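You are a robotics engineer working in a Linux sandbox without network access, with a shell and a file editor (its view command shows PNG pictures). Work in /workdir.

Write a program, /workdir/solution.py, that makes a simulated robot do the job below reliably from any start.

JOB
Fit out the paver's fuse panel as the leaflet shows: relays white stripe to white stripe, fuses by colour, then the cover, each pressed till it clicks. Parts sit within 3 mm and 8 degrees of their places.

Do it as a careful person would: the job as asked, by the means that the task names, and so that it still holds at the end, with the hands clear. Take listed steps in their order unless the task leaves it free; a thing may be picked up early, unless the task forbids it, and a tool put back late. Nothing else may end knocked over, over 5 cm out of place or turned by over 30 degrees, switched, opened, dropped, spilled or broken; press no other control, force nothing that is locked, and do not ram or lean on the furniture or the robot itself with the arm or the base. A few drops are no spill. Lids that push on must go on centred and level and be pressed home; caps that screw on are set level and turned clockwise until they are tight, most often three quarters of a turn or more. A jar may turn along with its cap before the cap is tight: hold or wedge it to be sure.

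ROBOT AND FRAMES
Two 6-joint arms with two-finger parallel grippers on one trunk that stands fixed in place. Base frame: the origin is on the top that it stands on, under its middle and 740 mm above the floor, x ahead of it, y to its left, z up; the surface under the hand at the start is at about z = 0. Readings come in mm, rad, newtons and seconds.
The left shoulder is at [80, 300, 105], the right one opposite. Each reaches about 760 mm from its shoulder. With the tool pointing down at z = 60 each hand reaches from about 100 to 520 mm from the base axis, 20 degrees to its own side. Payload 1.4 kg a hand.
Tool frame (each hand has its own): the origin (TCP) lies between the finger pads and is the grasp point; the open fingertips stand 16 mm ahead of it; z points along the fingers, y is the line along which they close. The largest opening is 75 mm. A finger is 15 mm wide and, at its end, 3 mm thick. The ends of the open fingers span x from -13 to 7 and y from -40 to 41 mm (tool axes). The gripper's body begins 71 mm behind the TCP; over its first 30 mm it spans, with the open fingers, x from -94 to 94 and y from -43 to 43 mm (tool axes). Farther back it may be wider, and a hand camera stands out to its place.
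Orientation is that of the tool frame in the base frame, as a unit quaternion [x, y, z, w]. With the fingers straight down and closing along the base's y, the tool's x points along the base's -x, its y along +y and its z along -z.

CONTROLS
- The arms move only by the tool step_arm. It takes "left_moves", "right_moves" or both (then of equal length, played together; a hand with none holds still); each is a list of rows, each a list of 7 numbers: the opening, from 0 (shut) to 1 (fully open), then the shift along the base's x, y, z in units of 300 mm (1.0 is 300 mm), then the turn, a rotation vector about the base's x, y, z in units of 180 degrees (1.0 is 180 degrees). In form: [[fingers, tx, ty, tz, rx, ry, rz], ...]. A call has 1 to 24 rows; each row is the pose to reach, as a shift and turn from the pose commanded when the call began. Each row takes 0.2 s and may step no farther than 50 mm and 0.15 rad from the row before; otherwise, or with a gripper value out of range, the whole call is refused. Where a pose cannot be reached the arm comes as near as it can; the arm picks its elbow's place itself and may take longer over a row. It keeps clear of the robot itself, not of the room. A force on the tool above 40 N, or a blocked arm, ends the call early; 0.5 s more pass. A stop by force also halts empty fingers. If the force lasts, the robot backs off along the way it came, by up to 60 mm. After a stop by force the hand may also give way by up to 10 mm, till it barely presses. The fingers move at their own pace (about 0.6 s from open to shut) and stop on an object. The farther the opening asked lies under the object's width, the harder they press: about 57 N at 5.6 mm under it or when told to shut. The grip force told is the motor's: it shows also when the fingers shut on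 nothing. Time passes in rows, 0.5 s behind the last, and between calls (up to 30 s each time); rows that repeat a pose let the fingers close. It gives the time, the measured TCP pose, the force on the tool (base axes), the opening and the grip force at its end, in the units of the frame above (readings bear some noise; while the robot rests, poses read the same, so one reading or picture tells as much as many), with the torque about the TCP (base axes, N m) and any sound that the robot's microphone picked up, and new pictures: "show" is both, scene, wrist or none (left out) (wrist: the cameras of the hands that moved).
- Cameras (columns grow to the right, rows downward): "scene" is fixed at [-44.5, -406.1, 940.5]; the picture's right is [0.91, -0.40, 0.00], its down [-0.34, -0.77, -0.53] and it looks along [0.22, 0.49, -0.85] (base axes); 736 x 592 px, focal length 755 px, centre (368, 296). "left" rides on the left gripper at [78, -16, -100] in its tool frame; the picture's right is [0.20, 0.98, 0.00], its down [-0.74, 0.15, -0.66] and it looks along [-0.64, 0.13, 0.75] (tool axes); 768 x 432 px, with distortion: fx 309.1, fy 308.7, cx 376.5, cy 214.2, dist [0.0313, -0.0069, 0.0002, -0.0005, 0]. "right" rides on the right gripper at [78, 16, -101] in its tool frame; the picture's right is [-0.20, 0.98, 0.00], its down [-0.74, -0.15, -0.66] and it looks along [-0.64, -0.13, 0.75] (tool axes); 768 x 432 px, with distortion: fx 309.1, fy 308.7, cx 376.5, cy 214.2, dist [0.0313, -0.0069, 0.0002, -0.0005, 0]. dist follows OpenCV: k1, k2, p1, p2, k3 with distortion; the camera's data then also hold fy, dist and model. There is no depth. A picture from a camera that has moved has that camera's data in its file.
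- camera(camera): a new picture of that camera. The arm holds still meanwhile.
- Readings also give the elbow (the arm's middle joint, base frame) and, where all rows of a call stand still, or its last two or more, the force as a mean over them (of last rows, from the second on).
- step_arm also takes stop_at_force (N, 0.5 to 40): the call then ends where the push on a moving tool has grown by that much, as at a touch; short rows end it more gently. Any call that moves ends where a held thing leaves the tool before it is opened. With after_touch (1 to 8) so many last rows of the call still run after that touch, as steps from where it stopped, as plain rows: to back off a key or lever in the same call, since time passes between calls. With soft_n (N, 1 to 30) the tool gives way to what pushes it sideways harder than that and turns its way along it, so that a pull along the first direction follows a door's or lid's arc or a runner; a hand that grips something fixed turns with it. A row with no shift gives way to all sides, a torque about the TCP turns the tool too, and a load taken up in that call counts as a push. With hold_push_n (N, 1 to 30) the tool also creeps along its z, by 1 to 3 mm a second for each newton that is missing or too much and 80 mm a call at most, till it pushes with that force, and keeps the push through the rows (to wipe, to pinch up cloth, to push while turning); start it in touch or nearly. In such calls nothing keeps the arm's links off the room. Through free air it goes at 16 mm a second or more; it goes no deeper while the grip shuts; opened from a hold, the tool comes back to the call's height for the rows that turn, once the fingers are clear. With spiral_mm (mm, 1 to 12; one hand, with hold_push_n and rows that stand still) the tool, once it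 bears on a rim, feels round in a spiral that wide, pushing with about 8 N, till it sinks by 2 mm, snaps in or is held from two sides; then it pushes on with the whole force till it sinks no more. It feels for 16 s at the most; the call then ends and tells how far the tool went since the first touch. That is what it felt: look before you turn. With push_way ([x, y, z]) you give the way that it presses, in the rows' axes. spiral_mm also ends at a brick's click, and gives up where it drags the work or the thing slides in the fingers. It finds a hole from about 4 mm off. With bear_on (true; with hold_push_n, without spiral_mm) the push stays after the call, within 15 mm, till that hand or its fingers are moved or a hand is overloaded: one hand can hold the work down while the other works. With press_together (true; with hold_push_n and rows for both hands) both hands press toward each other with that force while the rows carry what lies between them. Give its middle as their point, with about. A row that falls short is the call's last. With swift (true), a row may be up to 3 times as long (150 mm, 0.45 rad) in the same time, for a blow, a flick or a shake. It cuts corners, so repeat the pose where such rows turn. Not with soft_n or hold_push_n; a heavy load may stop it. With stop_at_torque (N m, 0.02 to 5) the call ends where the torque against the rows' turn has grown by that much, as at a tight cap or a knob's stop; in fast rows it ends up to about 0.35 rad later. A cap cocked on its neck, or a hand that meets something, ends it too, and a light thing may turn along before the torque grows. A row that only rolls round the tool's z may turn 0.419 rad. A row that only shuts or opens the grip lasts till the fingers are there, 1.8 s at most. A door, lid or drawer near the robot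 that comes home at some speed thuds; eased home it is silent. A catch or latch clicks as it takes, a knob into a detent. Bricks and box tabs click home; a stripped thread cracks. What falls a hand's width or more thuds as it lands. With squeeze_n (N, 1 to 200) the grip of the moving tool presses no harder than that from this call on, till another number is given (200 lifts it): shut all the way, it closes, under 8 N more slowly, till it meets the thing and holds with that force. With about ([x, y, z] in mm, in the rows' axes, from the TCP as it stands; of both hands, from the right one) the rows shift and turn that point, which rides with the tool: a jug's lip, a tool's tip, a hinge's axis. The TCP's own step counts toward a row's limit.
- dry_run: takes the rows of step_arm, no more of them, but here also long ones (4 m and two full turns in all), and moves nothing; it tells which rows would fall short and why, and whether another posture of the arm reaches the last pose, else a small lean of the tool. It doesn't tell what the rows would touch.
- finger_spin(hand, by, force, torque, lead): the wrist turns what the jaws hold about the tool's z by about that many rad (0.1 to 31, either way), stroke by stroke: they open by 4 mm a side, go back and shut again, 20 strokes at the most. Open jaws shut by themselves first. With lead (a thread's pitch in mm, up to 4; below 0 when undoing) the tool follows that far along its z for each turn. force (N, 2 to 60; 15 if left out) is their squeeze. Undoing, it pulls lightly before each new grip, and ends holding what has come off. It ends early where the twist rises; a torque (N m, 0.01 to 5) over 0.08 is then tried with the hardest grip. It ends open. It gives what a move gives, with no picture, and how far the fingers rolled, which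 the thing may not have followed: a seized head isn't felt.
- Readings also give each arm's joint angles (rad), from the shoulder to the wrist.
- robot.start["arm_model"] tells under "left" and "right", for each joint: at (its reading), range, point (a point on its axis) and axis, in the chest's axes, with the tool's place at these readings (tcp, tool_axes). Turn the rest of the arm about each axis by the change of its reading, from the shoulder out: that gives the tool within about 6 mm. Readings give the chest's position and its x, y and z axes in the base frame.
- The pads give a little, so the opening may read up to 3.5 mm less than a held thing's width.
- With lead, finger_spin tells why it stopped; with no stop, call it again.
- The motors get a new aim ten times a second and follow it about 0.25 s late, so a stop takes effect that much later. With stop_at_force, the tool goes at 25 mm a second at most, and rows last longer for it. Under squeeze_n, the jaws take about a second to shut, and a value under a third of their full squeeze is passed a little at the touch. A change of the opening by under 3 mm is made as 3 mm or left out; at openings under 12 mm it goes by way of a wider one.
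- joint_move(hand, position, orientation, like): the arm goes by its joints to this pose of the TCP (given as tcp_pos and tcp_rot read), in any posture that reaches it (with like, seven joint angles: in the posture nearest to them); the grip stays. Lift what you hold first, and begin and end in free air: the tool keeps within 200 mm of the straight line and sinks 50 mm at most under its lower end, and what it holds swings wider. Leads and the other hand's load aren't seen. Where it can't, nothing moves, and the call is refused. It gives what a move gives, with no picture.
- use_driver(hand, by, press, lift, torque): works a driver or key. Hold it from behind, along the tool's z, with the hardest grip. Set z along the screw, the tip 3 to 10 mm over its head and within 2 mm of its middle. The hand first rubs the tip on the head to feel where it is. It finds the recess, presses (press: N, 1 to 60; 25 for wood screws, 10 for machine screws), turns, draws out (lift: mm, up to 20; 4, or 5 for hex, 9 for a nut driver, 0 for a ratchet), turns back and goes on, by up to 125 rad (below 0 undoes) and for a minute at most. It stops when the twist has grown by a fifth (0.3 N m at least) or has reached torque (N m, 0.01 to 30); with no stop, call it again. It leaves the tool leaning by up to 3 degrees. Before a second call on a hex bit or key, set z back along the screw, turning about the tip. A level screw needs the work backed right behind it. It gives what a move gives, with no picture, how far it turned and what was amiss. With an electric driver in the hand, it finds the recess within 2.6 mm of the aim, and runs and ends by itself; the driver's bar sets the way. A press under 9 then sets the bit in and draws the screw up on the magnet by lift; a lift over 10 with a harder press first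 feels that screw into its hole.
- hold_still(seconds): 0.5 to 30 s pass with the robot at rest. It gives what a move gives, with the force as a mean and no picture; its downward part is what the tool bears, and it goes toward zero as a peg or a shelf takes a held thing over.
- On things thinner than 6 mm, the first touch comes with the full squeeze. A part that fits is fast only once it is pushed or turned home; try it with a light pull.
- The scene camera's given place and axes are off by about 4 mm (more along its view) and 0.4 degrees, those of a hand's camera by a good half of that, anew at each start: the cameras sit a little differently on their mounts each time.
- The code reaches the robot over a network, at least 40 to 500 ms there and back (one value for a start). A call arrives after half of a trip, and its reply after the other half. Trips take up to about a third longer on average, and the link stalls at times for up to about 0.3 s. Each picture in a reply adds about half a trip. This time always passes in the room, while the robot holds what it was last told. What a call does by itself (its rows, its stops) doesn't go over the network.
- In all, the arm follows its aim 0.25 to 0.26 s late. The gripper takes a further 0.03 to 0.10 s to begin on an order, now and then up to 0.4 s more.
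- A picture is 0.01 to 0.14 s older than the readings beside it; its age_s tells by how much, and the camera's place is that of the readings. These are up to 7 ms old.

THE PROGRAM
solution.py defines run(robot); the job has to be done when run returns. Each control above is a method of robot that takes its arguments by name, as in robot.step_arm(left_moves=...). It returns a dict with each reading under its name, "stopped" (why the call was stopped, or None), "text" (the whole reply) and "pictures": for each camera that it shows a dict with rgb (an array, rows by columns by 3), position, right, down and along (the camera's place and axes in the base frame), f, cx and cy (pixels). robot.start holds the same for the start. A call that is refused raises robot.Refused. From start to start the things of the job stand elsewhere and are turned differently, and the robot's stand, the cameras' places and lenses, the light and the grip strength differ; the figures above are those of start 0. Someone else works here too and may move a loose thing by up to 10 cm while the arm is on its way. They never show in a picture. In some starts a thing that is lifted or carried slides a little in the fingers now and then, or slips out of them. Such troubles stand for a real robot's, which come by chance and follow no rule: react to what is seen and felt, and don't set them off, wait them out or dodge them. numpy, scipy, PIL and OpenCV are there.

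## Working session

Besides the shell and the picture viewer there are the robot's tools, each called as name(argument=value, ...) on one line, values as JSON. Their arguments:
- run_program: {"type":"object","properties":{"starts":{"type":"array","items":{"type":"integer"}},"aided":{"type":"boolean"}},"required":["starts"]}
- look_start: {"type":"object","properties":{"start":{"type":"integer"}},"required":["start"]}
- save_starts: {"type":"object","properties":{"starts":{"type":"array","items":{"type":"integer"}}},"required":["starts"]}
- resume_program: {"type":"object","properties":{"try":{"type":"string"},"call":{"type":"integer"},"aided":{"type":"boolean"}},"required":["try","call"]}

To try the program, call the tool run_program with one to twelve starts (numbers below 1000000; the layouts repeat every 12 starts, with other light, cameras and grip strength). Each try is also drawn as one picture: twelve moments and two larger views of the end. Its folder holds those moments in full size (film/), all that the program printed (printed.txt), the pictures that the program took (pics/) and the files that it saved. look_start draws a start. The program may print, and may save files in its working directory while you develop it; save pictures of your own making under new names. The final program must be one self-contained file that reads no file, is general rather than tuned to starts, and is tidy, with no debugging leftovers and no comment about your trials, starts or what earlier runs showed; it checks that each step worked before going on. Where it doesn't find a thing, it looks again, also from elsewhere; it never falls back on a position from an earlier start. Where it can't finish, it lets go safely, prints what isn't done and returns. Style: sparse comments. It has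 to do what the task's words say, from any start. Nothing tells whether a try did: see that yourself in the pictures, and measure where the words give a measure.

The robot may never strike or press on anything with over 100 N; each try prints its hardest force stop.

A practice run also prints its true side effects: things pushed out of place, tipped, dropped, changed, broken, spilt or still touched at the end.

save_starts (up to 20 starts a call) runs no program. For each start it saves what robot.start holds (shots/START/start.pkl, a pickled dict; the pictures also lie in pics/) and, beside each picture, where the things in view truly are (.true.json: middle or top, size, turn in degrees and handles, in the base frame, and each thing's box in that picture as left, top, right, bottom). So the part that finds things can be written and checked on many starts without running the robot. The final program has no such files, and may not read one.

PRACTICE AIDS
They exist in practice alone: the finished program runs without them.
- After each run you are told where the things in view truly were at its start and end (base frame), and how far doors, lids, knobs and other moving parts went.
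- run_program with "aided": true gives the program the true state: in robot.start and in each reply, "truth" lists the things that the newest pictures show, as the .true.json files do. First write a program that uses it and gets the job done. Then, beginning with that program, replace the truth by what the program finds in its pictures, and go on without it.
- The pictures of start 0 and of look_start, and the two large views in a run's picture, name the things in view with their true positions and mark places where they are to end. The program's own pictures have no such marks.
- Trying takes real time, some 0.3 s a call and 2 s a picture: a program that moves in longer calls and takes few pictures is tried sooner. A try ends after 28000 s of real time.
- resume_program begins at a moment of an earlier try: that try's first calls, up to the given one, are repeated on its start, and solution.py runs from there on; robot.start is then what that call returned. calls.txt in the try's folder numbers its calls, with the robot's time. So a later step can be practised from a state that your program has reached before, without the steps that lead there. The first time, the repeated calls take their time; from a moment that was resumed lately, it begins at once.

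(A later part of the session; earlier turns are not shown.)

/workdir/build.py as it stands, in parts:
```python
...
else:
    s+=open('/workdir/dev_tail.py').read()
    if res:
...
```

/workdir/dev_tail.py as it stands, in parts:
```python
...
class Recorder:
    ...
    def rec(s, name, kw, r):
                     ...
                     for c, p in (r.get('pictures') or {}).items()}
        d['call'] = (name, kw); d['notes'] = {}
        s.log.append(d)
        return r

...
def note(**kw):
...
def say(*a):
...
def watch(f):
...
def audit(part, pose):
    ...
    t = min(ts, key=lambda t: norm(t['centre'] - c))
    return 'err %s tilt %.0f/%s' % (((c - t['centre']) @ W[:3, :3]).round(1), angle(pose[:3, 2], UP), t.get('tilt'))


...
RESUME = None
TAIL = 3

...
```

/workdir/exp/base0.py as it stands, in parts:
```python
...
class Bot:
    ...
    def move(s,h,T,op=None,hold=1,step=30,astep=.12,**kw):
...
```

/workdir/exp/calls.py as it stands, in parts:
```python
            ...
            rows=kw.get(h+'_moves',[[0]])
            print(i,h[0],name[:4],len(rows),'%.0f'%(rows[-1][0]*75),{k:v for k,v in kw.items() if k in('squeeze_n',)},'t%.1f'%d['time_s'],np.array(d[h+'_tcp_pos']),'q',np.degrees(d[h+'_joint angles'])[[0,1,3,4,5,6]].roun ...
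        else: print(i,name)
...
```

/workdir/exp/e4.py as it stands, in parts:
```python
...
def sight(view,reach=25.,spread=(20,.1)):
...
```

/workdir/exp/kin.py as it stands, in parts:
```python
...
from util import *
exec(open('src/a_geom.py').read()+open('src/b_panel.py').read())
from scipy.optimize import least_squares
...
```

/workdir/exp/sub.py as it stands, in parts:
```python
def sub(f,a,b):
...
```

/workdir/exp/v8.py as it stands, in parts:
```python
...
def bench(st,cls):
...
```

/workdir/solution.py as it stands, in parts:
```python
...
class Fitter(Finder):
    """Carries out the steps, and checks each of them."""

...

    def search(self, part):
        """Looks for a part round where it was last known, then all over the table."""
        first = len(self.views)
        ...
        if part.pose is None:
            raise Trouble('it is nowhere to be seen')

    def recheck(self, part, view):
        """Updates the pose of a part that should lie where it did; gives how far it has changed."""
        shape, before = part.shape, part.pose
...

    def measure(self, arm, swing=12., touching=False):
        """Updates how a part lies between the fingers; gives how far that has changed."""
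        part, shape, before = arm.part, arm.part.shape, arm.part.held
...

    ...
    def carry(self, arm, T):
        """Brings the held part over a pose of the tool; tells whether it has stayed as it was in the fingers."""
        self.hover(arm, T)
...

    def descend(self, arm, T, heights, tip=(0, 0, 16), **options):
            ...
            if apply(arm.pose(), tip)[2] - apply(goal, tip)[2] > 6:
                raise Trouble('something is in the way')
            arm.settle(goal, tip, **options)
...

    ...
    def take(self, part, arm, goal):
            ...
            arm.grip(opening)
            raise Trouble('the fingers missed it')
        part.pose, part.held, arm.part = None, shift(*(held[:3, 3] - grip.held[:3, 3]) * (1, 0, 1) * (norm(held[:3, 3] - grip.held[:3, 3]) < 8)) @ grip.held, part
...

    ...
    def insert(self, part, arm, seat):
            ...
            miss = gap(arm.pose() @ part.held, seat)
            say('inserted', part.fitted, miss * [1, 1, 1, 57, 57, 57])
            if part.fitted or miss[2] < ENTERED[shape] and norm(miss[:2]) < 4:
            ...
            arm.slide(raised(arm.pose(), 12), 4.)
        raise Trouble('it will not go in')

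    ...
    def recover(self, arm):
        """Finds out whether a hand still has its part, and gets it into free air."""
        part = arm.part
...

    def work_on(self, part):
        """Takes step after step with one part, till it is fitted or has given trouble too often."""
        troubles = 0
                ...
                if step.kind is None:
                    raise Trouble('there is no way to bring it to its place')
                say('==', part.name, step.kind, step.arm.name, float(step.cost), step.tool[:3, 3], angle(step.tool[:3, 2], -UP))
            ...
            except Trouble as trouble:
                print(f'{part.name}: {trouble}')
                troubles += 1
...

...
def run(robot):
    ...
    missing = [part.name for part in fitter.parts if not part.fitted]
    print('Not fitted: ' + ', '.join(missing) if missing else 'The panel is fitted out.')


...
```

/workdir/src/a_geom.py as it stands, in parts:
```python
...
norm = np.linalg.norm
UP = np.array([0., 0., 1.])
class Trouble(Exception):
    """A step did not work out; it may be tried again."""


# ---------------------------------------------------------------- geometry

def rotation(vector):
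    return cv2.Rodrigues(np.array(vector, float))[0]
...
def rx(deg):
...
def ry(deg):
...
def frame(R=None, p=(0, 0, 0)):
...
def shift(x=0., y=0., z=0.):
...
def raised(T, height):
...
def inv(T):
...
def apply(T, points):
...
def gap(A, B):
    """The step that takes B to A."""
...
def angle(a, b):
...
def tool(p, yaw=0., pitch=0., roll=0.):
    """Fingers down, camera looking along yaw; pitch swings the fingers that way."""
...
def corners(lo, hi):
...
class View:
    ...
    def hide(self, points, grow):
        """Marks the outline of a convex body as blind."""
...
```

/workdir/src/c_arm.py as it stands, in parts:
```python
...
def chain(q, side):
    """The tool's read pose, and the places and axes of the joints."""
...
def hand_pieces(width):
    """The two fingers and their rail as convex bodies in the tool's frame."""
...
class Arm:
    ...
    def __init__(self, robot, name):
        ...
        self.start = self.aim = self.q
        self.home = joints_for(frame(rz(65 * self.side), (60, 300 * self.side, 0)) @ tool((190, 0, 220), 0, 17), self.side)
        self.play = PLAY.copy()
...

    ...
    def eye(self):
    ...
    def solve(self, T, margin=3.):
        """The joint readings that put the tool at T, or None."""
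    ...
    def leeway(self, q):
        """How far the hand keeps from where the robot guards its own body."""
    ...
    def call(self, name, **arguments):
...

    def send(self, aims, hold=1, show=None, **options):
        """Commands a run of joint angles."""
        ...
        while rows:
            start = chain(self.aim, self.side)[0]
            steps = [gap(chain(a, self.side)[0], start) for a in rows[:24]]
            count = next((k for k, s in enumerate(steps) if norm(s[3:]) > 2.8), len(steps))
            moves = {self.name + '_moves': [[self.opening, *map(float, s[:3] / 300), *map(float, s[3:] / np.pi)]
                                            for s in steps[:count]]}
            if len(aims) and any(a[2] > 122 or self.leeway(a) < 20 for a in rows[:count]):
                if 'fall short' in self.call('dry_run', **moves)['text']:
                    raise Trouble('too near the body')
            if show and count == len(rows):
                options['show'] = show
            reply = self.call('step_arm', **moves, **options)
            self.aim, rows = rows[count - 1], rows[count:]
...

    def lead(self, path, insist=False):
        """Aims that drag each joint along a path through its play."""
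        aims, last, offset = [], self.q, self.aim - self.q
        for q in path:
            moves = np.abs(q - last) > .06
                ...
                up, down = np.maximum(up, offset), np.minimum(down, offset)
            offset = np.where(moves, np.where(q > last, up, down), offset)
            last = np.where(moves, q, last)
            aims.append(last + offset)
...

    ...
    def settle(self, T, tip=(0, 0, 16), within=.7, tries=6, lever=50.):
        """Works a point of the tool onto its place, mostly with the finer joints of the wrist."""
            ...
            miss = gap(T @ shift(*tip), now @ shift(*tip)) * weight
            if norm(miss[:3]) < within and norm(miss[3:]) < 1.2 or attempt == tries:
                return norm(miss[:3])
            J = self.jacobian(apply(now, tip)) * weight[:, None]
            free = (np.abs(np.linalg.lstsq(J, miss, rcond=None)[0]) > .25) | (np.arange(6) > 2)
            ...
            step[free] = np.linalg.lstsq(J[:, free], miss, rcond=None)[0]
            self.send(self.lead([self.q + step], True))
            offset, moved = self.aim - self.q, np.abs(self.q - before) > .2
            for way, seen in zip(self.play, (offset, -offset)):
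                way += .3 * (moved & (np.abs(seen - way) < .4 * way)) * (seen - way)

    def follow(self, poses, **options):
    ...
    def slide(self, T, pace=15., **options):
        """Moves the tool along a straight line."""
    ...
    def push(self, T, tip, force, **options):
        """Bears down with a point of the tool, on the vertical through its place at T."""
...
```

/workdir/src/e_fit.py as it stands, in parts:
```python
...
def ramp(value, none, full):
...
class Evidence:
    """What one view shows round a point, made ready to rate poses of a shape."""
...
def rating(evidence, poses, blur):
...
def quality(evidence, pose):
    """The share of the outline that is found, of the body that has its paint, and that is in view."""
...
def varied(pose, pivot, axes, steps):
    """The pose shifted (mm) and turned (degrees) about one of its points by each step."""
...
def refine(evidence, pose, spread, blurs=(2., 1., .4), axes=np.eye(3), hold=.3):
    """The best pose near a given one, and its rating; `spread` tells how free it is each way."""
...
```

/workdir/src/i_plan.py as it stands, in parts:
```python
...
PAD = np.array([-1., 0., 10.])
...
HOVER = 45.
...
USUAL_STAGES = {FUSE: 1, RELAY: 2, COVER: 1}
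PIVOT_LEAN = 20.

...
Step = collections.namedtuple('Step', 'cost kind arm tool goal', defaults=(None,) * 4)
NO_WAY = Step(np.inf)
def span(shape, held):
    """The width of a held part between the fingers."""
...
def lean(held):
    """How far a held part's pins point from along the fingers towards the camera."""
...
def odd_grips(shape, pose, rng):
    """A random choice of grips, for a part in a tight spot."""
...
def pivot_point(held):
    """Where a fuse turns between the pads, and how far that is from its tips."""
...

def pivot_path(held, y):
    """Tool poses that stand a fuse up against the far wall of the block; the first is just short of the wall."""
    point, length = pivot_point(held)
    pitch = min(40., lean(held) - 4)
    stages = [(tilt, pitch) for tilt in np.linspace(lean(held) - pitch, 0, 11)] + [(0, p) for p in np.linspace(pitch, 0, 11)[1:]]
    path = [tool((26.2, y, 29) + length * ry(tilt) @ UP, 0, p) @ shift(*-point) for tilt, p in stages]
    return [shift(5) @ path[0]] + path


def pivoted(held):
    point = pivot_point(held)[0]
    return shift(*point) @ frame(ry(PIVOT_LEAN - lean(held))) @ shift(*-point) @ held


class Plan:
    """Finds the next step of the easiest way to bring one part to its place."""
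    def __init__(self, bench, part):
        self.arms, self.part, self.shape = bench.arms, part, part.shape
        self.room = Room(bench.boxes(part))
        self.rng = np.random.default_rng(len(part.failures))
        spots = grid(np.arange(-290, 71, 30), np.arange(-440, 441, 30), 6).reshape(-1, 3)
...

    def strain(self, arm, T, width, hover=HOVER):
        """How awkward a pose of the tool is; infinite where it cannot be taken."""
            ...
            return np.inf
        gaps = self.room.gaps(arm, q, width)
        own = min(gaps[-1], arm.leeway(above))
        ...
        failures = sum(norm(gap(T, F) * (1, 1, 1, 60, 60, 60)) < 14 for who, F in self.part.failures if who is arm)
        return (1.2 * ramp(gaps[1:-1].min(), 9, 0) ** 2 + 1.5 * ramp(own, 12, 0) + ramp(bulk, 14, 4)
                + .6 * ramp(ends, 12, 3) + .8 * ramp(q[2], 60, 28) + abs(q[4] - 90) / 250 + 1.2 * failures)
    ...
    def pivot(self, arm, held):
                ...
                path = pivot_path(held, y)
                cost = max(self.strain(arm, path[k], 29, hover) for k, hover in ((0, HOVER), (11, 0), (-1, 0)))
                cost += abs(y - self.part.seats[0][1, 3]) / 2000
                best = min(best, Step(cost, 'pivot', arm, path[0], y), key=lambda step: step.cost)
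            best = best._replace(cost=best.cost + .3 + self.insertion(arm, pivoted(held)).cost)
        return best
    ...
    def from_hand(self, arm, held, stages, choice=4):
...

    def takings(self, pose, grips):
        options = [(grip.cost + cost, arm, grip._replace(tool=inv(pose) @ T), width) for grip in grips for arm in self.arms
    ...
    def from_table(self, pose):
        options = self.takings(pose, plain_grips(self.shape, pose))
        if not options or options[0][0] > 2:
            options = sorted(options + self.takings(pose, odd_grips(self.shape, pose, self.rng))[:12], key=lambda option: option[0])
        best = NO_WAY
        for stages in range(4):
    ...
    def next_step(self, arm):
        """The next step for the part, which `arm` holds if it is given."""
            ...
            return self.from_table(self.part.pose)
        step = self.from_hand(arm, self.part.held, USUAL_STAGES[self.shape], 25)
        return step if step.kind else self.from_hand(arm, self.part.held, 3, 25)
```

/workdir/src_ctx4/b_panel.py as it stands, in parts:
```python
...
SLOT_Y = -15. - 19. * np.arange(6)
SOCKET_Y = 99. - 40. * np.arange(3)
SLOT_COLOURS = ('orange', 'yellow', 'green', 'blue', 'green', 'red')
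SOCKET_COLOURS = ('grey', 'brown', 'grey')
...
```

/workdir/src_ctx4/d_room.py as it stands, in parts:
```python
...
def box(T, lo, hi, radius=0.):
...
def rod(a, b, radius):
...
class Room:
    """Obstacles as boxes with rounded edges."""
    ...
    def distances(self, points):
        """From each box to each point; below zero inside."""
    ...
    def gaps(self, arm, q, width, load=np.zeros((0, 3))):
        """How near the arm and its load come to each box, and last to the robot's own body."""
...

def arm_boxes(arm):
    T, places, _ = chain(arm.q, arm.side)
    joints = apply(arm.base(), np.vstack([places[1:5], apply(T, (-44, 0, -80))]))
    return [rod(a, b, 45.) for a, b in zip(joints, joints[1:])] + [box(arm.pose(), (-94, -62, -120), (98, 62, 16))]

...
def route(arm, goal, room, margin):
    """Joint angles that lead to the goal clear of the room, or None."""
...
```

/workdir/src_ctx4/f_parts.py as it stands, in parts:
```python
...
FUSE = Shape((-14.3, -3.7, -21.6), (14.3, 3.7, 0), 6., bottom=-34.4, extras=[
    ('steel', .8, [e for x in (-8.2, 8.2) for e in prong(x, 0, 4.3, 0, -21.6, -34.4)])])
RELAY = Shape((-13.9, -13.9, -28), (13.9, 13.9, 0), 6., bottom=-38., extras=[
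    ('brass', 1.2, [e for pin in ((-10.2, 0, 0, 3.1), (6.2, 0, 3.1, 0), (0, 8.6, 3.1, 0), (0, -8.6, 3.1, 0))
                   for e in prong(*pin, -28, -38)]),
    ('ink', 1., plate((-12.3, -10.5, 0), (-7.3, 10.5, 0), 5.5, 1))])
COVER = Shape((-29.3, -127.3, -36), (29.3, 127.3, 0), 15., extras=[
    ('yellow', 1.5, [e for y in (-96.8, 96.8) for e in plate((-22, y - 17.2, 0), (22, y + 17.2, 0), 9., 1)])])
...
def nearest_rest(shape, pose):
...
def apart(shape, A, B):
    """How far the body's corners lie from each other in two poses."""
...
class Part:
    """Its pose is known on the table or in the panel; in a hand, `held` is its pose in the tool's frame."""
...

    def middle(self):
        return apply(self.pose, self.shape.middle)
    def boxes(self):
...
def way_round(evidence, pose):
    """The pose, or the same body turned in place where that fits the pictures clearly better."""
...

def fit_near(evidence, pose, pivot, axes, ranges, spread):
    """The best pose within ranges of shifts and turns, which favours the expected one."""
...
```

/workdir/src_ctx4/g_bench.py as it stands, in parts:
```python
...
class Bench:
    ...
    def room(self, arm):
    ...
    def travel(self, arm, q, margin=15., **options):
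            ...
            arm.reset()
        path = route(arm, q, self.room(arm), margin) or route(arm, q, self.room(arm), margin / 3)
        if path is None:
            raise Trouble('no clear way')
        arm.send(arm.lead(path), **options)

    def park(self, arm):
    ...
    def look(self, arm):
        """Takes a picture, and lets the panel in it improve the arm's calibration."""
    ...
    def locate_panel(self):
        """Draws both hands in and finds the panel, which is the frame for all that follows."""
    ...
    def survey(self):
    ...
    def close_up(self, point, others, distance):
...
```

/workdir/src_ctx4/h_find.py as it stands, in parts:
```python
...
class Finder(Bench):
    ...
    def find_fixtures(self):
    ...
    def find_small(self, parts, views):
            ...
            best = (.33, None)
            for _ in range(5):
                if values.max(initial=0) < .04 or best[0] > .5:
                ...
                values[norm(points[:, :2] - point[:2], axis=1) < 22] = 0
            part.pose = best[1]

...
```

```bash
cd /workdir && python3 - <<'EOF'
exec(open('exp/sub.py').read())
sub('a_geom.py','''    """A step did not work out; it may be tried again."""
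''','''    """A step did not work out; it may be tried again."""


class Barred(Trouble):
    """The robot would not let an arm come that near to itself."""
''')
# ---- arm
sub('c_arm.py','tool((190, 0, 220), 0, 17)','tool((290, 0, 220), 0, 17)')
sub('c_arm.py','''    def send(self, aims, hold=1, show=None, **options):''','''    def moves(self, aims):
        start = chain(self.aim, self.side)[0]
        steps = [gap(chain(aim, self.side)[0], start) for aim in aims]
        return [[self.opening, *map(float, step[:3] / 300), *map(float, step[3:] / np.pi)] for step in steps]

    def may_go(self, aims):
        return 'fall short' not in self.call('dry_run', **{self.name + '_moves': self.moves(aims)})['text']

    def send(self, aims, hold=1, show=None, wary=False, **options):''')
sub('c_arm.py','''            start = chain(self.aim, self.side)[0]
            steps = [gap(chain(a, self.side)[0], start) for a in rows[:24]]
            count = next((k for k, s in enumerate(steps) if norm(s[3:]) > 2.8), len(steps))
            moves = {self.name + '_moves': [[self.opening, *map(float, s[:3] / 300), *map(float, s[3:] / np.pi)]
                                            for s in steps[:count]]}
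            if len(aims) and any(a[2] > 122 or self.leeway(a) < 20 for a in rows[:count]):
                if 'fall short' in self.call('dry_run', **moves)['text']:
                    raise Trouble('too near the body')
''','''            moves = self.moves(rows[:24])
            count = next((k for k, move in enumerate(moves) if norm(move[4:]) > .9), len(moves))
            near = wary or len(aims) and any(a[2] > 135 or self.leeway(a) < 40 for a in rows[:count])
            if near and not self.may_go(rows[:count]):
                raise Barred(f'the {self.name} arm would come too near the robot')
''')
sub('c_arm.py',"reply = self.call('step_arm', **moves, **options)","reply = self.call('step_arm', **{self.name + '_moves': moves[:count]}, **options)")
sub('c_arm.py','''    def lead(self, path, insist=False):
        """Aims that drag each joint along a path through its play."""
        aims, last, offset = [], self.q, self.aim - self.q
''','''    def lead(self, path, insist=False):
        """Aims that drag each joint along a path through its play; one that is to stay is eased, so as not to creep."""
        aims, last, offset = [], self.q, self.aim - self.q
''')
sub('c_arm.py','''            offset = np.where(moves, np.where(q > last, up, down), offset)
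''','''            eased = np.clip(offset, -.6 * self.play[1], .6 * self.play[0]) if insist else offset
            offset = np.where(moves, np.where(q > last, up, down), eased)
''')
sub('c_arm.py','''            if norm(miss[:3]) < within and norm(miss[3:]) < 1.2 or attempt == tries:
                return norm(miss[:3])
''','''            if max(norm(miss[:3]) / within, norm(miss[3:]) / 1.2) < 1 + attempt / 8 or attempt == tries:
                return
''')
sub('c_arm.py','''            self.send(self.lead([self.q + step], True))
''','''            try:
                self.send(self.lead([self.q + step], True))
            except Barred:
                return
''')
# ---- room
sub('d_room.py','''def arm_boxes(arm):
    T, places, _ = chain(arm.q, arm.side)''','''def arm_boxes(arm, q=None, radius=45.):
    q = arm.q if q is None else q
    T, places, _ = chain(q, arm.side)''')
sub('d_room.py',"[rod(a, b, 45.) for a, b in zip(joints, joints[1:])] + [box(arm.pose(), ","[rod(a, b, radius) for a, b in zip(joints, joints[1:])] + [box(arm.pose(q), ")
sub('g_bench.py','''        path = route(arm, q, self.room(arm), margin) or route(arm, q, self.room(arm), margin / 3)
        if path is None:
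            raise Trouble('no clear way')
        arm.send(arm.lead(path), **options)
''','''        for share in (1, 3, .3):
            path = route(arm, q, self.room(arm), share * margin)
            with contextlib.suppress(Barred):
                if path:
                    return arm.send(arm.lead(path), wary=True, **options)
        raise Trouble('there is no clear way')
''')
# ---- parts
sub('f_parts.py',"('steel', .8,","('steel', 1.1,")
s=open('src/f_parts.py').read()
s=s[:s.index('def fit_near')]+'''def fit_near(evidence, pose, pivot, axes, ranges, spread, count=3):
    """The best pose within ranges of shifts and turns, which favours the expected one, and its rating."""
    steps = np.array(list(itertools.product(*ranges)), float)
    seeds = varied(pose, pivot, axes, steps)
    tolls = 6 * np.square(steps / np.maximum(np.abs(steps).max(0), 1e-3)).sum(1)
    rates, fits = rating(evidence, seeds, 1.2) - tolls, []
    for _ in range(count):
        k = rates.argmax()
        rates[(np.abs(steps - steps[k]) / np.repeat([5, 2.3 * max(spread[3:])], 3)).max(1) < 1] = -np.inf
        fit, rate = refine(evidence, seeds[k], spread, (1., .4, .25), axes, 1.5)
        fits.append((fit, rate - tolls[k]))
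    best = max(fits, key=lambda fit: fit[1])
    flipped = way_round(evidence, best[0])
    return best if flipped is best[0] else refine(evidence, flipped, spread, (1., .4, .25), axes, 1.5)
'''
open('src/f_parts.py','w').write(s)
sub('f_parts.py','''    def middle(self):''','''    def place(self, pose):
        """A fuse that stands has its blades down, out of sight."""
        if pose is not None and self.shape is FUSE and pose[2, 2] < -.8:
            pose = pose @ frame(rx(180), 2 * FUSE.middle)
        self.pose = pose

    def middle(self):''')
sub('h_find.py','part.pose = best[1]','part.place(best[1])')
sub('h_find.py','for _ in range(5):','for _ in range(10):')
# ---- plan
s=open('src/i_plan.py').read()
a,b=s.index('def pivot_path'),s.index('def pivoted')
s=s[:a]+'''def pivot_path(held, y):
    """Tool poses that stand a fuse up by its tips against the far side of the block."""
    point, length = pivot_point(held)
    pitch, path = np.clip(lean(held) - 42, 0, 55), []
    for s in np.linspace(0, 1, 19):
        tips, tilt = np.array([29.7 - 2 * s, y, 23 + 4.5 * s]), (lean(held) - pitch) * ramp(s, .6, 0)
        path.append(tool(tips + length * ry(tilt) @ UP, 0, pitch * ramp(s, 1, .25)) @ shift(*-point))
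    return path


'''+s[b:]
open('src/i_plan.py','w').write(s)
sub('i_plan.py','PIVOT_LEAN = 20.','PIVOT_LEAN = 10.\nPIVOT_GAP = 6.')
sub('i_plan.py','''                cost = max(self.strain(arm, path[k], 29, hover) for k, hover in ((0, HOVER), (11, 0), (-1, 0)))
                cost += abs(y - self.part.seats[0][1, 3]) / 2000
                best = min(best, Step(cost, 'pivot', arm, path[0], y), key=lambda step: step.cost)
''','''                start = shift(PIVOT_GAP) @ path[0]
                cost = max(self.strain(arm, start, 29), *(self.strain(arm, T, 29, 0) for T in path[6::6]))
                cost += abs(y - self.part.seats[0][1, 3]) / 2000 + ramp(lean(held), 95, 125)
                best = min(best, Step(cost, 'pivot', arm, start, y), key=lambda step: step.cost)
''')
sub('i_plan.py','''        self.room = Room(bench.boxes(part))
''','''        self.rooms = {arm: Room(bench.boxes(part) + arm_boxes(other, other.home, 65.)[:1])
                      for arm, other in zip(self.arms, self.arms[::-1])}
''')
sub('i_plan.py','self.room.gaps(arm, q, width)','self.rooms[arm].gaps(arm, q, width)')
sub('i_plan.py','+ 1.5 * ramp(own, 12, 0) + ramp(bulk, 14, 4)','+ 1.8 * ramp(own, 32, 0) ** 2 + ramp(bulk, 14, 4)')
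sub('i_plan.py','''    def takings(self, pose, grips):''','''    def anywhere(self, arm):
        """Puts a held part on the table, whatever may be done with it next."""
        best, held = NO_WAY, self.part.held
        for _ in range(300 if len(self.spots) else 0):
            T = tool(self.spots[self.rng.integers(len(self.spots))], *self.rng.uniform((0, -40), (360, 45)))
            T = raised(T, 1.5 - apply(T, np.vstack([apply(held, self.shape.hull), corners((-9, -30, 16), (6, 30, 16))]))[:, 2].min())
            pose = T @ held
            if self.clutter.distances(apply(pose, self.shape.hull)).min() > 14:
                cost = self.strain(arm, T, min(arm.width + 16, 75)) + apart(self.shape, pose, nearest_rest(self.shape, pose)) / 10
                best = min(best, Step(cost + norm(T[:2, 3]) / 900, 'set_down', arm, T, pose), key=lambda step: step.cost)
        return best

    def allowed(self, arm, T):
        """Once a part has given trouble, asks the robot whether it would let a hand go to a pose near its body."""
        q, above = arm.solve(T), arm.solve(raised(T, HOVER))
        if not self.part.failures or arm.leeway(q) > 40 or norm(gap(T, arm.pose())[3:]) > 2.6:
            return True
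        key = (arm.name, T.tobytes())
        if key not in self.memory:
            ways = [np.r_[a, np.sign(q - above)[1:4], b, a] for a in (1, -1) for b in (1, -1)]
            self.memory[key] = arm.may_go([*np.linspace(arm.aim, above, 8)[1:], *(q + way * arm.play.mean(0) for way in ways)])
        return self.memory[key]

    def takings(self, pose, grips):''')
sub('i_plan.py','''        if not options or options[0][0] > 2:
            options = sorted(options + self.takings(pose, odd_grips(self.shape, pose, self.rng))[:12], key=lambda option: option[0])
''','''        options = [option for option in options[:60] if self.allowed(option[1], pose @ option[2].tool)]
        if not options or options[0][0] > 2:
            odd = self.takings(pose, odd_grips(self.shape, pose, self.rng))[:60]
            options += itertools.islice((option for option in odd if self.allowed(option[1], pose @ option[2].tool)), 12)
            options.sort(key=lambda option: option[0])
''')
sub('i_plan.py','''        step = self.from_hand(arm, self.part.held, USUAL_STAGES[self.shape], 25)
        return step if step.kind else self.from_hand(arm, self.part.held, 3, 25)
''','''        for stages in (USUAL_STAGES[self.shape], 3):
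            step = self.from_hand(arm, self.part.held, stages, 25)
            if step.kind:
                return step
        return self.anywhere(arm)
''')
EOF
cat > src/j_work.py <<'EOF'


# ---------------------------------------------------------------- the work

# Heights over its seat at which a part meets the panel, and under which it has entered.
MOUTH = {FUSE: 12.4, RELAY: 10., COVER: 8.}
ENTERED = {FUSE: 10.3, RELAY: 8.5, COVER: 4.5}
PUSHES = {FUSE: (4, 8, 11, 14, 17, 20), RELAY: (5, 10, 15, 19, 23, 27, 31), COVER: (4, 9, 13, 17, 21, 25, 29)}
FEELS = [(0, 0), (0, 0), (0, 1.4), (0, -1.4)]
FINGERTIPS = (-1.5, 0, 16)
PIVOT_LEAD = 10.
TIME_LIMIT = 5000.


def spaced(reach, step):
    return step * np.arange(-(reach // step), reach // step + 1)


class Fitter(Finder):
    """Carries out the steps, and checks each of them."""

    def holder(self, part):
        return next((arm for arm in self.arms if arm.part is part), None)

    def search(self, part):
        """Looks for a part round where it was last known, then all over the table."""
        first = len(self.views)
        for distance in (200, 240, 280) if part.near is not None else ():
            with contextlib.suppress(Trouble):
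                self.close_up(part.near, self.views[first:], distance)
            if len(self.views) > first + 1:
                self.find([part], self.views[first:])
            if part.pose is not None:
                return
        self.survey()
        self.find([part], self.views[first:])
        if part.pose is None:
            raise Trouble('it is nowhere to be seen')

    def recheck(self, part, view):
        """Updates the pose of a part that should lie where it did; gives how far it has changed."""
        shape, before = part.shape, part.pose
        evidence = [Evidence(view, shape, part.colour, part.middle(), 25)]
        odd, turn = apart(shape, before, nearest_rest(shape, before)) > 1, 200 / shape.radius
        pose, _ = fit_near(evidence, before, shape.middle, np.eye(3), [spaced(6, 3)] * 2 + [[0]] * 3 + [spaced(2.1 * turn, turn)],
                           (1.5, 1.5, odd, 2 * odd, 2 * odd, turn / 3))
        outline, filled, shown = quality(evidence, pose)
        say('recheck', part.name, apart(shape, before, pose), np.array([outline, filled, shown]), audit(part, pose))
        note(fit=(part.name, pose), before=before)
        confirmed = part.near is not None and norm(part.near - part.middle()) < 6
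        if shown > .25 and (outline < (.3 if confirmed else .55) or filled < .4):
            part.near, part.pose = part.middle(), None
            return np.inf
        part.place(pose if shown > .25 else before)
        return apart(shape, before, part.pose)

    def measure(self, arm, touching=False):
        """Updates how a part lies between the fingers; gives how far that has changed."""
        part, shape, before = arm.part, arm.part.shape, arm.part.held
        view = copy.copy(arm.view() if touching else self.look(arm))
        view.blind, hand, turn = np.zeros_like(view.blind), arm.pose(), min(6., 200 / shape.radius)
        view.hide(apply(hand, hand_pieces(0)[2]), 2)
        expected = before
        if abs(before[1, 2]) > .9 and shape is FUSE:
            expected = shift(0, before[1, 2] * (arm.width + .7) / 2 - before[1, 3]) @ before
        elif not -4 < arm.width - span(shape, before) < 3:
            raise Trouble('it has slipped')
        evidence = [Evidence(view, shape, part.colour, apply(hand @ before, shape.middle), 40)]
        near, far = (fit_near(evidence, hand @ expected, apply(inv(expected), PAD), hand[:3, :3],
                              [shifts, [0], shifts, [0], spaced(swing * turn, turn), [0]], (1.5, .5, 1.5, .7, turn / 1.5, .7), count)
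                     for shifts, swing, count in ((spaced(6, 2), 2, 3), (spaced(12, 3), 20 if shape is FUSE else 6, 6)))
        pose = far[0] if far[1] > 1.06 * near[1] else near[0]
        outline, filled, _ = quality(evidence, pose)
        say('measure', part.name, apart(shape, before, inv(hand) @ pose), 'lean %.0f' % lean(inv(hand) @ pose), (inv(hand) @ pose)[:3, 3].round(1), np.array([outline, filled, far[1] / near[1]]), audit(part, pose))
        note(fit=(part.name, pose), hand=hand, before=before, pose=view.pose)
        if outline < .35:
            raise Trouble('it has slipped')
        part.held = inv(hand) @ pose
        return apart(shape, before, part.held)

    def hover(self, arm, T, show='wrist'):
        self.travel(arm, arm.solve(raised(T, HOVER), 1.), hold=3, show=show)

    def carry(self, arm, T):
        """Brings the held part over a pose of the tool; tells whether it has stayed as it was in the fingers."""
        self.hover(arm, T)
        return self.measure(arm) < 6

    def descend(self, arm, T, heights, tip=FINGERTIPS, **options):
        for height in heights:
            goal = raised(T, height)
            arm.slide(goal, 8.)
            if apply(arm.pose(), tip)[2] - apply(goal, tip)[2] > 6:
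                raise Trouble('something is in the way')
            arm.settle(goal, tip, **options)
            say('  down', height, gap(arm.pose() @ shift(*tip), goal @ shift(*tip)) * [1, 1, 1, 57, 57, 57])

    def rise(self, arm, **options):
        arm.slide(raised(arm.pose(), HOVER), 10., **options)

    def release(self, arm, pose, spare):
        part = arm.part
        part.pose, part.held, arm.part = pose, None, None
        arm.grip(min(arm.width + spare, 75.))
        self.rise(arm)

    def take(self, part, arm, goal):
        grip, opening = goal
        arm.opening = opening / 75
        self.hover(arm, part.pose @ grip.tool)
        if self.recheck(part, self.look(arm)) > 6:
            return
        T = part.pose @ grip.tool
        self.descend(arm, T, (26, 13), within=1.2, tries=2)
        self.descend(arm, T, (0,), within=1., tries=3)
        off = np.clip(apply(inv(arm.pose()) @ T, PAD) - PAD, -6, 6) * (1, 0, 1)
        arm.grip(0, 6)
        say('gripped', arm.width, grip.span)
        if not -(15 if grip.span > 30 and part.shape is FUSE else 4) < arm.width - grip.span < 2.5:
            arm.grip(opening)
            raise Trouble('the fingers missed it')
        part.pose, part.held, arm.part = None, shift(*off) @ grip.held, part
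        self.rise(arm)

    def lower_and_release(self, part, arm, T):
        self.descend(arm, T, (16, 4), apply(part.held, part.shape.middle), within=2., tries=1)
        arm.slide(raised(T, -1.5), 2.)
        self.release(arm, nearest_rest(part.shape, arm.pose() @ part.held), 16)

    def set_down(self, part, arm, pose):
        if self.carry(arm, pose @ inv(part.held)):
            self.lower_and_release(part, arm, pose @ inv(part.held))

    def pivot(self, part, arm, y):
        """Lets a loosely held fuse swing down; the soft arm has to lead its path to get the push."""
        if self.carry(arm, shift(PIVOT_GAP) @ pivot_path(part.held, y)[0]):
            path = pivot_path(part.held, y)
            self.descend(arm, shift(PIVOT_GAP) @ path[0], (12, 0), apply(part.held, (0, 0, FUSE.bottom)), within=1.5, tries=2)
            arm.grip(0, squeeze=2)
            arm.follow([shift(x) @ path[0] for x in np.linspace(PIVOT_GAP, -PIVOT_LEAD, 5)[1:]]
                       + [shift(-PIVOT_LEAD) @ T for T in path[1:]])
            say('  pivoted', gap(arm.pose(), path[-1]) * [1, 1, 1, 57, 57, 57], arm.reply[arm.name + '_finger_force'])
            arm.grip(0)
            part.held = pivoted(part.held)
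            arm.slide(shift(6, 0, HOVER) @ arm.pose(), 10., hold=3, show='wrist')
            self.measure(arm)

    def bear_down(self, arm, T, tip, forces, entered=np.inf):
        """Pushes harder and harder till there is a click, but stops early above the height `entered`."""
        clicks = arm.clicks
        with contextlib.suppress(Trouble):
            for force in forces:
                arm.push(T, tip, force, hold=2)
                say('  push', force, gap(arm.pose() @ shift(*tip), T @ shift(*tip)) * [1, 1, 1, 57, 57, 57], arm.reply.get('heard'))
                if arm.clicks > clicks or force > 7 and apply(arm.pose(), tip)[2] - apply(T, tip)[2] > entered:
                    break
        arm.push(T, tip, 1.)

    def insert(self, part, arm, seat):
        shape, mouth = part.shape, MOUTH[part.shape]
        if not self.carry(arm, seat @ inv(part.held)):
            return

        def line_up(heights, **options):
            T, tip = shift(*feel) @ seat @ inv(part.held), apply(part.held, (0, 0, shape.bottom))
            self.descend(arm, T, heights, tip, lever=max(50., 1.6 * shape.radius), **options)
            return T, tip

        for attempt, feel in enumerate(FEELS):
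            line_up((mouth + 5,) if attempt else (mouth + 18, mouth + 5), within=1.5, tries=2)
            arm.send([], 2, 'wrist')
            if self.measure(arm) > 6:
                return self.rise(arm)
            T, tip = line_up((mouth + 2.5,), within=.55, tries=12)
            clicks = arm.clicks
            arm.slide(raised(T, mouth - 3), 2.)
            self.bear_down(arm, T, tip, PUSHES[shape], np.inf if attempt % 2 else ENTERED[shape] - 1)
            part.fitted = arm.clicks > clicks
            if not part.fitted:
                self.measure(arm, touching=True)
            miss = gap(arm.pose() @ part.held, seat)
            say('inserted', part.fitted, miss * [1, 1, 1, 57, 57, 57])
            if part.fitted or miss[2] < ENTERED[shape] - 1 and norm(miss[:2]) < 4:
                self.release(arm, seat if part.fitted else raised(seat, miss[2]), 17 if shape is COVER else 8)
                return None if part.fitted else self.press(part, arm, T, seat)
            arm.slide(raised(arm.pose(), 8), 4.)
        raise Trouble('it will not go in')

    def press(self, part, arm, T, seat):
        """Presses a part that has entered its place home with the shut fingers."""
        top, clicks = frame(T[:3, :3], seat[:3, 3]) @ shift(*-np.array(FINGERTIPS)), arm.clicks
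        arm.grip(0)
        self.descend(arm, top, (MOUTH[part.shape] + 3,), within=.8, tries=6)
        arm.slide(raised(top, max(part.pose[2, 3] - seat[2, 3], 0) - 1), 3.)
        self.bear_down(arm, top, FINGERTIPS, (5, 10, 15, 20, 25, 29, 33))
        part.fitted = arm.clicks > clicks
        say('pressed', part.fitted, gap(arm.pose(), top))
        self.rise(arm)
        if not part.fitted:
            raise Trouble('it did not click')
        part.pose = seat

    def put_away(self, arm):
        """Gets rid of a held part on a free spot, where it can be looked for."""
        part = arm.part
        for _ in range(3):
            step = Plan(self, part).anywhere(arm)
            if step.kind and arm.part:
                part.failures.append((arm, step.tool))
                with contextlib.suppress(Trouble):
                    self.hover(arm, step.tool, None)
                    self.lower_and_release(part, arm, step.tool)

    def recover(self, arm, trouble):
        """Finds out whether a hand still has its part, and gets it into free air."""
        part = arm.part
        if part:
            with contextlib.suppress(Trouble):
                arm.grip(0)
            if arm.width < 3.5:
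                part.near, part.held, arm.part = arm.pose()[:3, 3] * (1, 1, 0), None, None
        if arm.pose()[2, 3] < 100:
            with contextlib.suppress(Trouble):
                self.rise(arm)
        if arm.part and 'slipped' in str(trouble):
            self.put_away(arm)

    def work_on(self, part):
        """Takes step after step with one part, till it is fitted or has given trouble too often."""
        troubles = 0
        for _ in range(16):
            if part.fitted or troubles > 2 or max(arm.reply['time_s'] for arm in self.arms) > TIME_LIMIT:
                break
            step = NO_WAY
            try:
                if part.pose is None and part.held is None:
                    self.search(part)
                step = Plan(self, part).next_step(self.holder(part))
                if step.kind is None:
                    part.near, part.pose = part.near if part.pose is None else part.middle(), None
                    raise Trouble('there is no way to bring it to its place')
                say('==', part.name, step.kind, step.arm.name, float(step.cost), step.tool[:3, 3].round(), 'tilt %.0f' % angle(step.tool[:3, 2], -UP), 't=%d' % step.arm.reply['time_s'])
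                getattr(self, step.kind)(part, step.arm, step.goal)
            except Trouble as trouble:
                print(f'{part.name}: {trouble}')
                troubles += 1
                if step.kind:
                    part.failures.append((step.arm, step.tool))
                    self.recover(step.arm, trouble)
        if self.holder(part):
            self.put_away(self.holder(part))

    def do_job(self):
        self.locate_panel()
        self.survey()
        self.find_fixtures()
        self.find(self.parts, self.views)
        say('found', [(part.name[:3], part.pose is not None and audit(part, part.pose)) for part in self.parts])
        relays, fuses, cover = ([part for part in self.parts if part.shape is shape] for shape in (RELAY, FUSE, COVER))
        for part in ORDER(relays, fuses):
            self.work_on(part)
        if all(part.fitted for part in relays + fuses):
            for part in cover * 2:
                self.work_on(part)


def run(robot):
    fitter = Fitter(robot)
    fitter.parts = ([Part(RELAY, *place) for place in zip(SOCKET_COLOURS, SOCKET_Y)]
                    + [Part(FUSE, *place) for place in zip(SLOT_COLOURS, SLOT_Y)] + [Part(COVER, 'dark')])
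    note(fitter=watch(fitter))
    try:
        fitter.do_job()
    except Trouble as trouble:
        print(trouble)
    for arm in fitter.arms:
        with contextlib.suppress(Trouble):
            fitter.park(arm)
    missing = [part.name for part in fitter.parts if not part.fitted]
    print('Not fitted: ' + ', '.join(missing) if missing else 'The panel is fitted out.')
EOF
python3 - <<'EOF'
exec(open('/workdir/exp/sub.py').read())
sub('/workdir/dev_tail.py',"        d['call'] = (name, kw); d['notes'] = {}\n","        d['call'] = (name, kw); d['notes'] = {}; d['wall'] = time.time(); d['cpu'] = time.process_time()\n")
sub('/workdir/dev_tail.py',"TAIL = 3","TAIL = 1")
EOF
cat > exp/o1.py <<'EOF'
ORDER = lambda relays, fuses: fuses[1:4]
TIME_LIMIT = 620.
EOF
export OMP_NUM_THREADS=1 OPENBLAS_NUM_THREADS=1; (python3 exp/w7.py 24 26 27 28 29 30 > /tmp/a.txt 2>&1 &  python3 exp/v8.py 24 26 30 34 > /tmp/b.txt 2>&1; wait); cut -c1-150 /tmp/a.txt | grep -v relay; grep -v "^bar\|^leaflet\|^true" /tmp/b.txt | cut -c1-200
```

```text
--- layout 0
 orange fuse  1.3  0s L(ax0 th105 tilt15 sp17) pv100 ins 0.0
 yellow fuse  2.0  1s L(ax0 th105 tilt15 sp17) pv100 ins 0.0
 green fuse   4.7  7s L(ax2 th89 tilt1 sp17) dn(-200,-50) L(ax0 th90 tilt0 sp17) pv100 ins 0.0
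 blue fuse    0.5  1s L(ax0 th15 tilt15 sp17) ins 0.1
 green fuse   4.1  2s L(ax0 th-120 tilt30 sp17) dn(-260,-20) L(ax0 th90 tilt0 sp17) pv100 ins 0.0
 red fuse     4.3  2s R(ax0 th-120 tilt30 sp5) dn(-230,-290) L(ax0 th90 tilt0 sp17) pv-100 ins 0.0
 cover        0.0  0s L(ax0 th-0 tilt0 sp16) ins 0.0
--- layout 2
 orange fuse  0.2  1s L(ax1 th0 tilt0 sp17) ins 0.1
 yellow fuse  5.4  7s L(ax2 th88 tilt2 sp17) dn(-140,40) L(ax0 th90 tilt0 sp17) pv-25 ins 0.0
 green fuse   0.5  0s L(ax0 th90 tilt0 sp17) pv-50 ins 0.0
 blue fuse    3.4  2s R(ax0 th-105 tilt15 sp17) dn(-110,10) L(ax0 th90 tilt0 sp17) pv-50 ins 0.0
 green fuse   2.3  2s R(ax0 th-90 tilt0 sp17) dn(-110,10) L(ax0 th90 tilt0 sp17) pv-50 ins 0.0
 red fuse     1.2  0s R(ax0 th75 tilt15 sp17) pv-100 ins 0.3
 cover        0.0  0s L(ax0 th-0 tilt0 sp16) ins 0.0
--- layout 3
 orange fuse  5.3  6s L(ax0 th-113 tilt23 sp17) dn(-110,40) L(ax0 th90 tilt0 sp17) pv-100 ins 0.0
 yellow fuse  0.8  0s L(ax0 th90 tilt0 sp17) pv-100 ins 0.5
 green fuse   0.7  0s L(ax0 th90 tilt0 sp17) pv-100 ins 0.4
 blue fuse    1.6  1s L(ax0 th60 tilt30 sp17) pv-100 ins 0.2
 green fuse   5.2  7s L(ax2 th-30 tilt0 sp17) dn(-110,40) L(ax0 th90 tilt0 sp17) pv-100 ins 0.3
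 red fuse     2.4  1s R(ax0 th90 tilt0 sp17) dn(40,-230) L(ax0 th90 tilt0 sp17) pv-100 ins 0.2
 cover        2.8  0s L(ax0 th45 tilt45 sp16) dn(-170,70) L(ax0 th-0 tilt0 sp16) ins 0.1
--- layout 4
 orange fuse  3.3  2s R(ax0 th90 tilt0 sp5) dn(-200,-80) L(ax0 th90 tilt0 sp17) pv100 ins 0.0
 yellow fuse  4.1  2s L(ax0 th-60 tilt30 sp17) dn(-110,160) L(ax0 th90 tilt0 sp17) pv100 ins 0.0
 green fuse   4.5  9s L(ax0 th-90 tilt0 sp17) dn(-110,40) L(ax0 th90 tilt0 sp17) pv100 ins 0.0
 blue fuse    2.4  0s L(ax0 th120 tilt30 sp17) pv100 ins 0.0
 green fuse   0.1  0s L(ax0 th1 tilt0 sp17) ins 0.1
 red fuse     2.6  2s R(ax0 th90 tilt0 sp17) dn(-200,-80) L(ax0 th90 tilt0 sp17) pv-100 ins 0.0
 cover        0.0  0s L(ax0 th-0 tilt0 sp16) ins 0.0
--- layout 5
 orange fuse  2.1  1s R(ax0 th-90 tilt0 sp17) dn(-170,40) R(ax0 th90 tilt0 sp17) pv100 ins 0.0
 yellow fuse  0.7  0s R(ax0 th90 tilt0 sp17) pv100 ins 0.0
 green fuse   4.1  1s R(ax0 th105 tilt15 sp10) dn(-110,40) R(ax0 th90 tilt0 sp17) pv100 ins 0.0
 blue fuse    0.9  0s R(ax0 th75 tilt15 sp17) pv25 ins 0.0
 green fuse   1.9  0s R(ax0 th60 tilt30 sp17) pv25 ins 0.1
 red fuse     2.6  1s R(ax0 th-75 tilt15 sp17) dn(-110,40) R(ax0 th90 tilt0 sp17) pv100 ins 0.0
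 cover        1.8  0s L(ax0 th-0 tilt0 sp16) dn(-20,220) R(ax0 th-0 tilt0 sp16) ins 0.0
--- layout 6
 orange fuse  5.7  7s L(ax2 th63 tilt27 sp17) dn(-290,340) L(ax0 th90 tilt0 sp17) pv100 ins 0.0
 yellow fuse  5.7  8s L(ax2 th91 tilt1 sp17) dn(-110,10) L(ax0 th90 tilt0 sp17) pv100 ins 0.0
 green fuse   0.7  1s L(ax0 th90 tilt0 sp17) pv100 ins 0.0
 blue fuse    1.6  1s L(ax0 th105 tilt15 sp17) pv100 ins 0.0
 green fuse   6.0  9s L(ax2 th-106 tilt16 sp17) dn(-140,40) L(ax0 th90 tilt0 sp17) pv100 ins 0.0
 red fuse     0.5  0s L(ax0 th90 tilt0 sp17) pv-100 ins 0.0
 cover        0.0  0s L(ax0 th-0 tilt0 sp16) ins 0.0
--- 24
  fit blue fuse [-132.97 -288.01   27.31] [ 0.   -0.01  1.  ] 4 0.65 0.87 0.04
gre 0.6/-0 | bro 0.9/0 | gre 0.6/1 | ora 0.7/-0 | yel 0.5/-0 | gre 0.6/0 | blu 1.5/0 | gre 0.4/-0 | red 0.3/-0 | cov 1.1/0
--- 26
  fit orange fuse [-196.8   -63.66   -2.4 ] [-0.31  0.6  -0.73] 4 0.33 0.45 0.10
  fit orange fuse [-114.74 -156.41   28.17] [-0.01  0.    1.  ] 4 0.69 0.53 0.05
  fit grey relay [-158.96  159.01   13.9 ] [-0.97  0.25  0.  ] 4 0.55 0.92 0.30
  fit brown relay [-194.15  -57.76   13.9 ] [-1.    0.03  0.  ] 3 0.54 0.90 0.30
gre 0.3/-1 roll0 | bro 0.2/0 | gre 0.6/1 | ora 0.6/0 | yel 0.2/-0 | gre 0.3/0 | blu 0.5/-0 | gre 0.3/-0 | red 0.6/-0 | cov 1.7/0
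--- 30
gre 0.5/1 | bro 0.2/-0 | gre 0.7/-0 | ora 0.6/0 | yel 0.6/0 | gre 0.5/0 | blu 1.3/177 | gre 0.3/-1 | red 0.7/0 | cov 1.1/0
--- 34
  fit brown relay [-107.49   16.35   13.9 ] [0.56 0.83 0.  ] 4 0.65 0.94 0.06
  fit grey relay [-252.63 -164.76    9.33] [0.01 1.   0.04] 4 0.32 1.00 0.30
  fit grey relay [ 38.5  150.66   2.89] [ 0.36 -0.38  0.85] 4 0.27 0.95 0.03
  fit grey relay [  29.77 -144.67   16.33] [0.48 0.22 0.85] 4 0.21 0.91 0.00
  fit grey relay [ -39.29 -142.16   21.26] [-0.98 -0.01  0.18] 4 0.23 0.88 0.02
gre 0.3/0 roll0 | bro 0.4/1 | gre 0.5/-1 | ora 0.7/-0 | yel 0.7/1 | gre 0.3/-1 | blu 0.7/1 | gre 0.3/0 | red 0.8/-1 | cov 1.7/0
```

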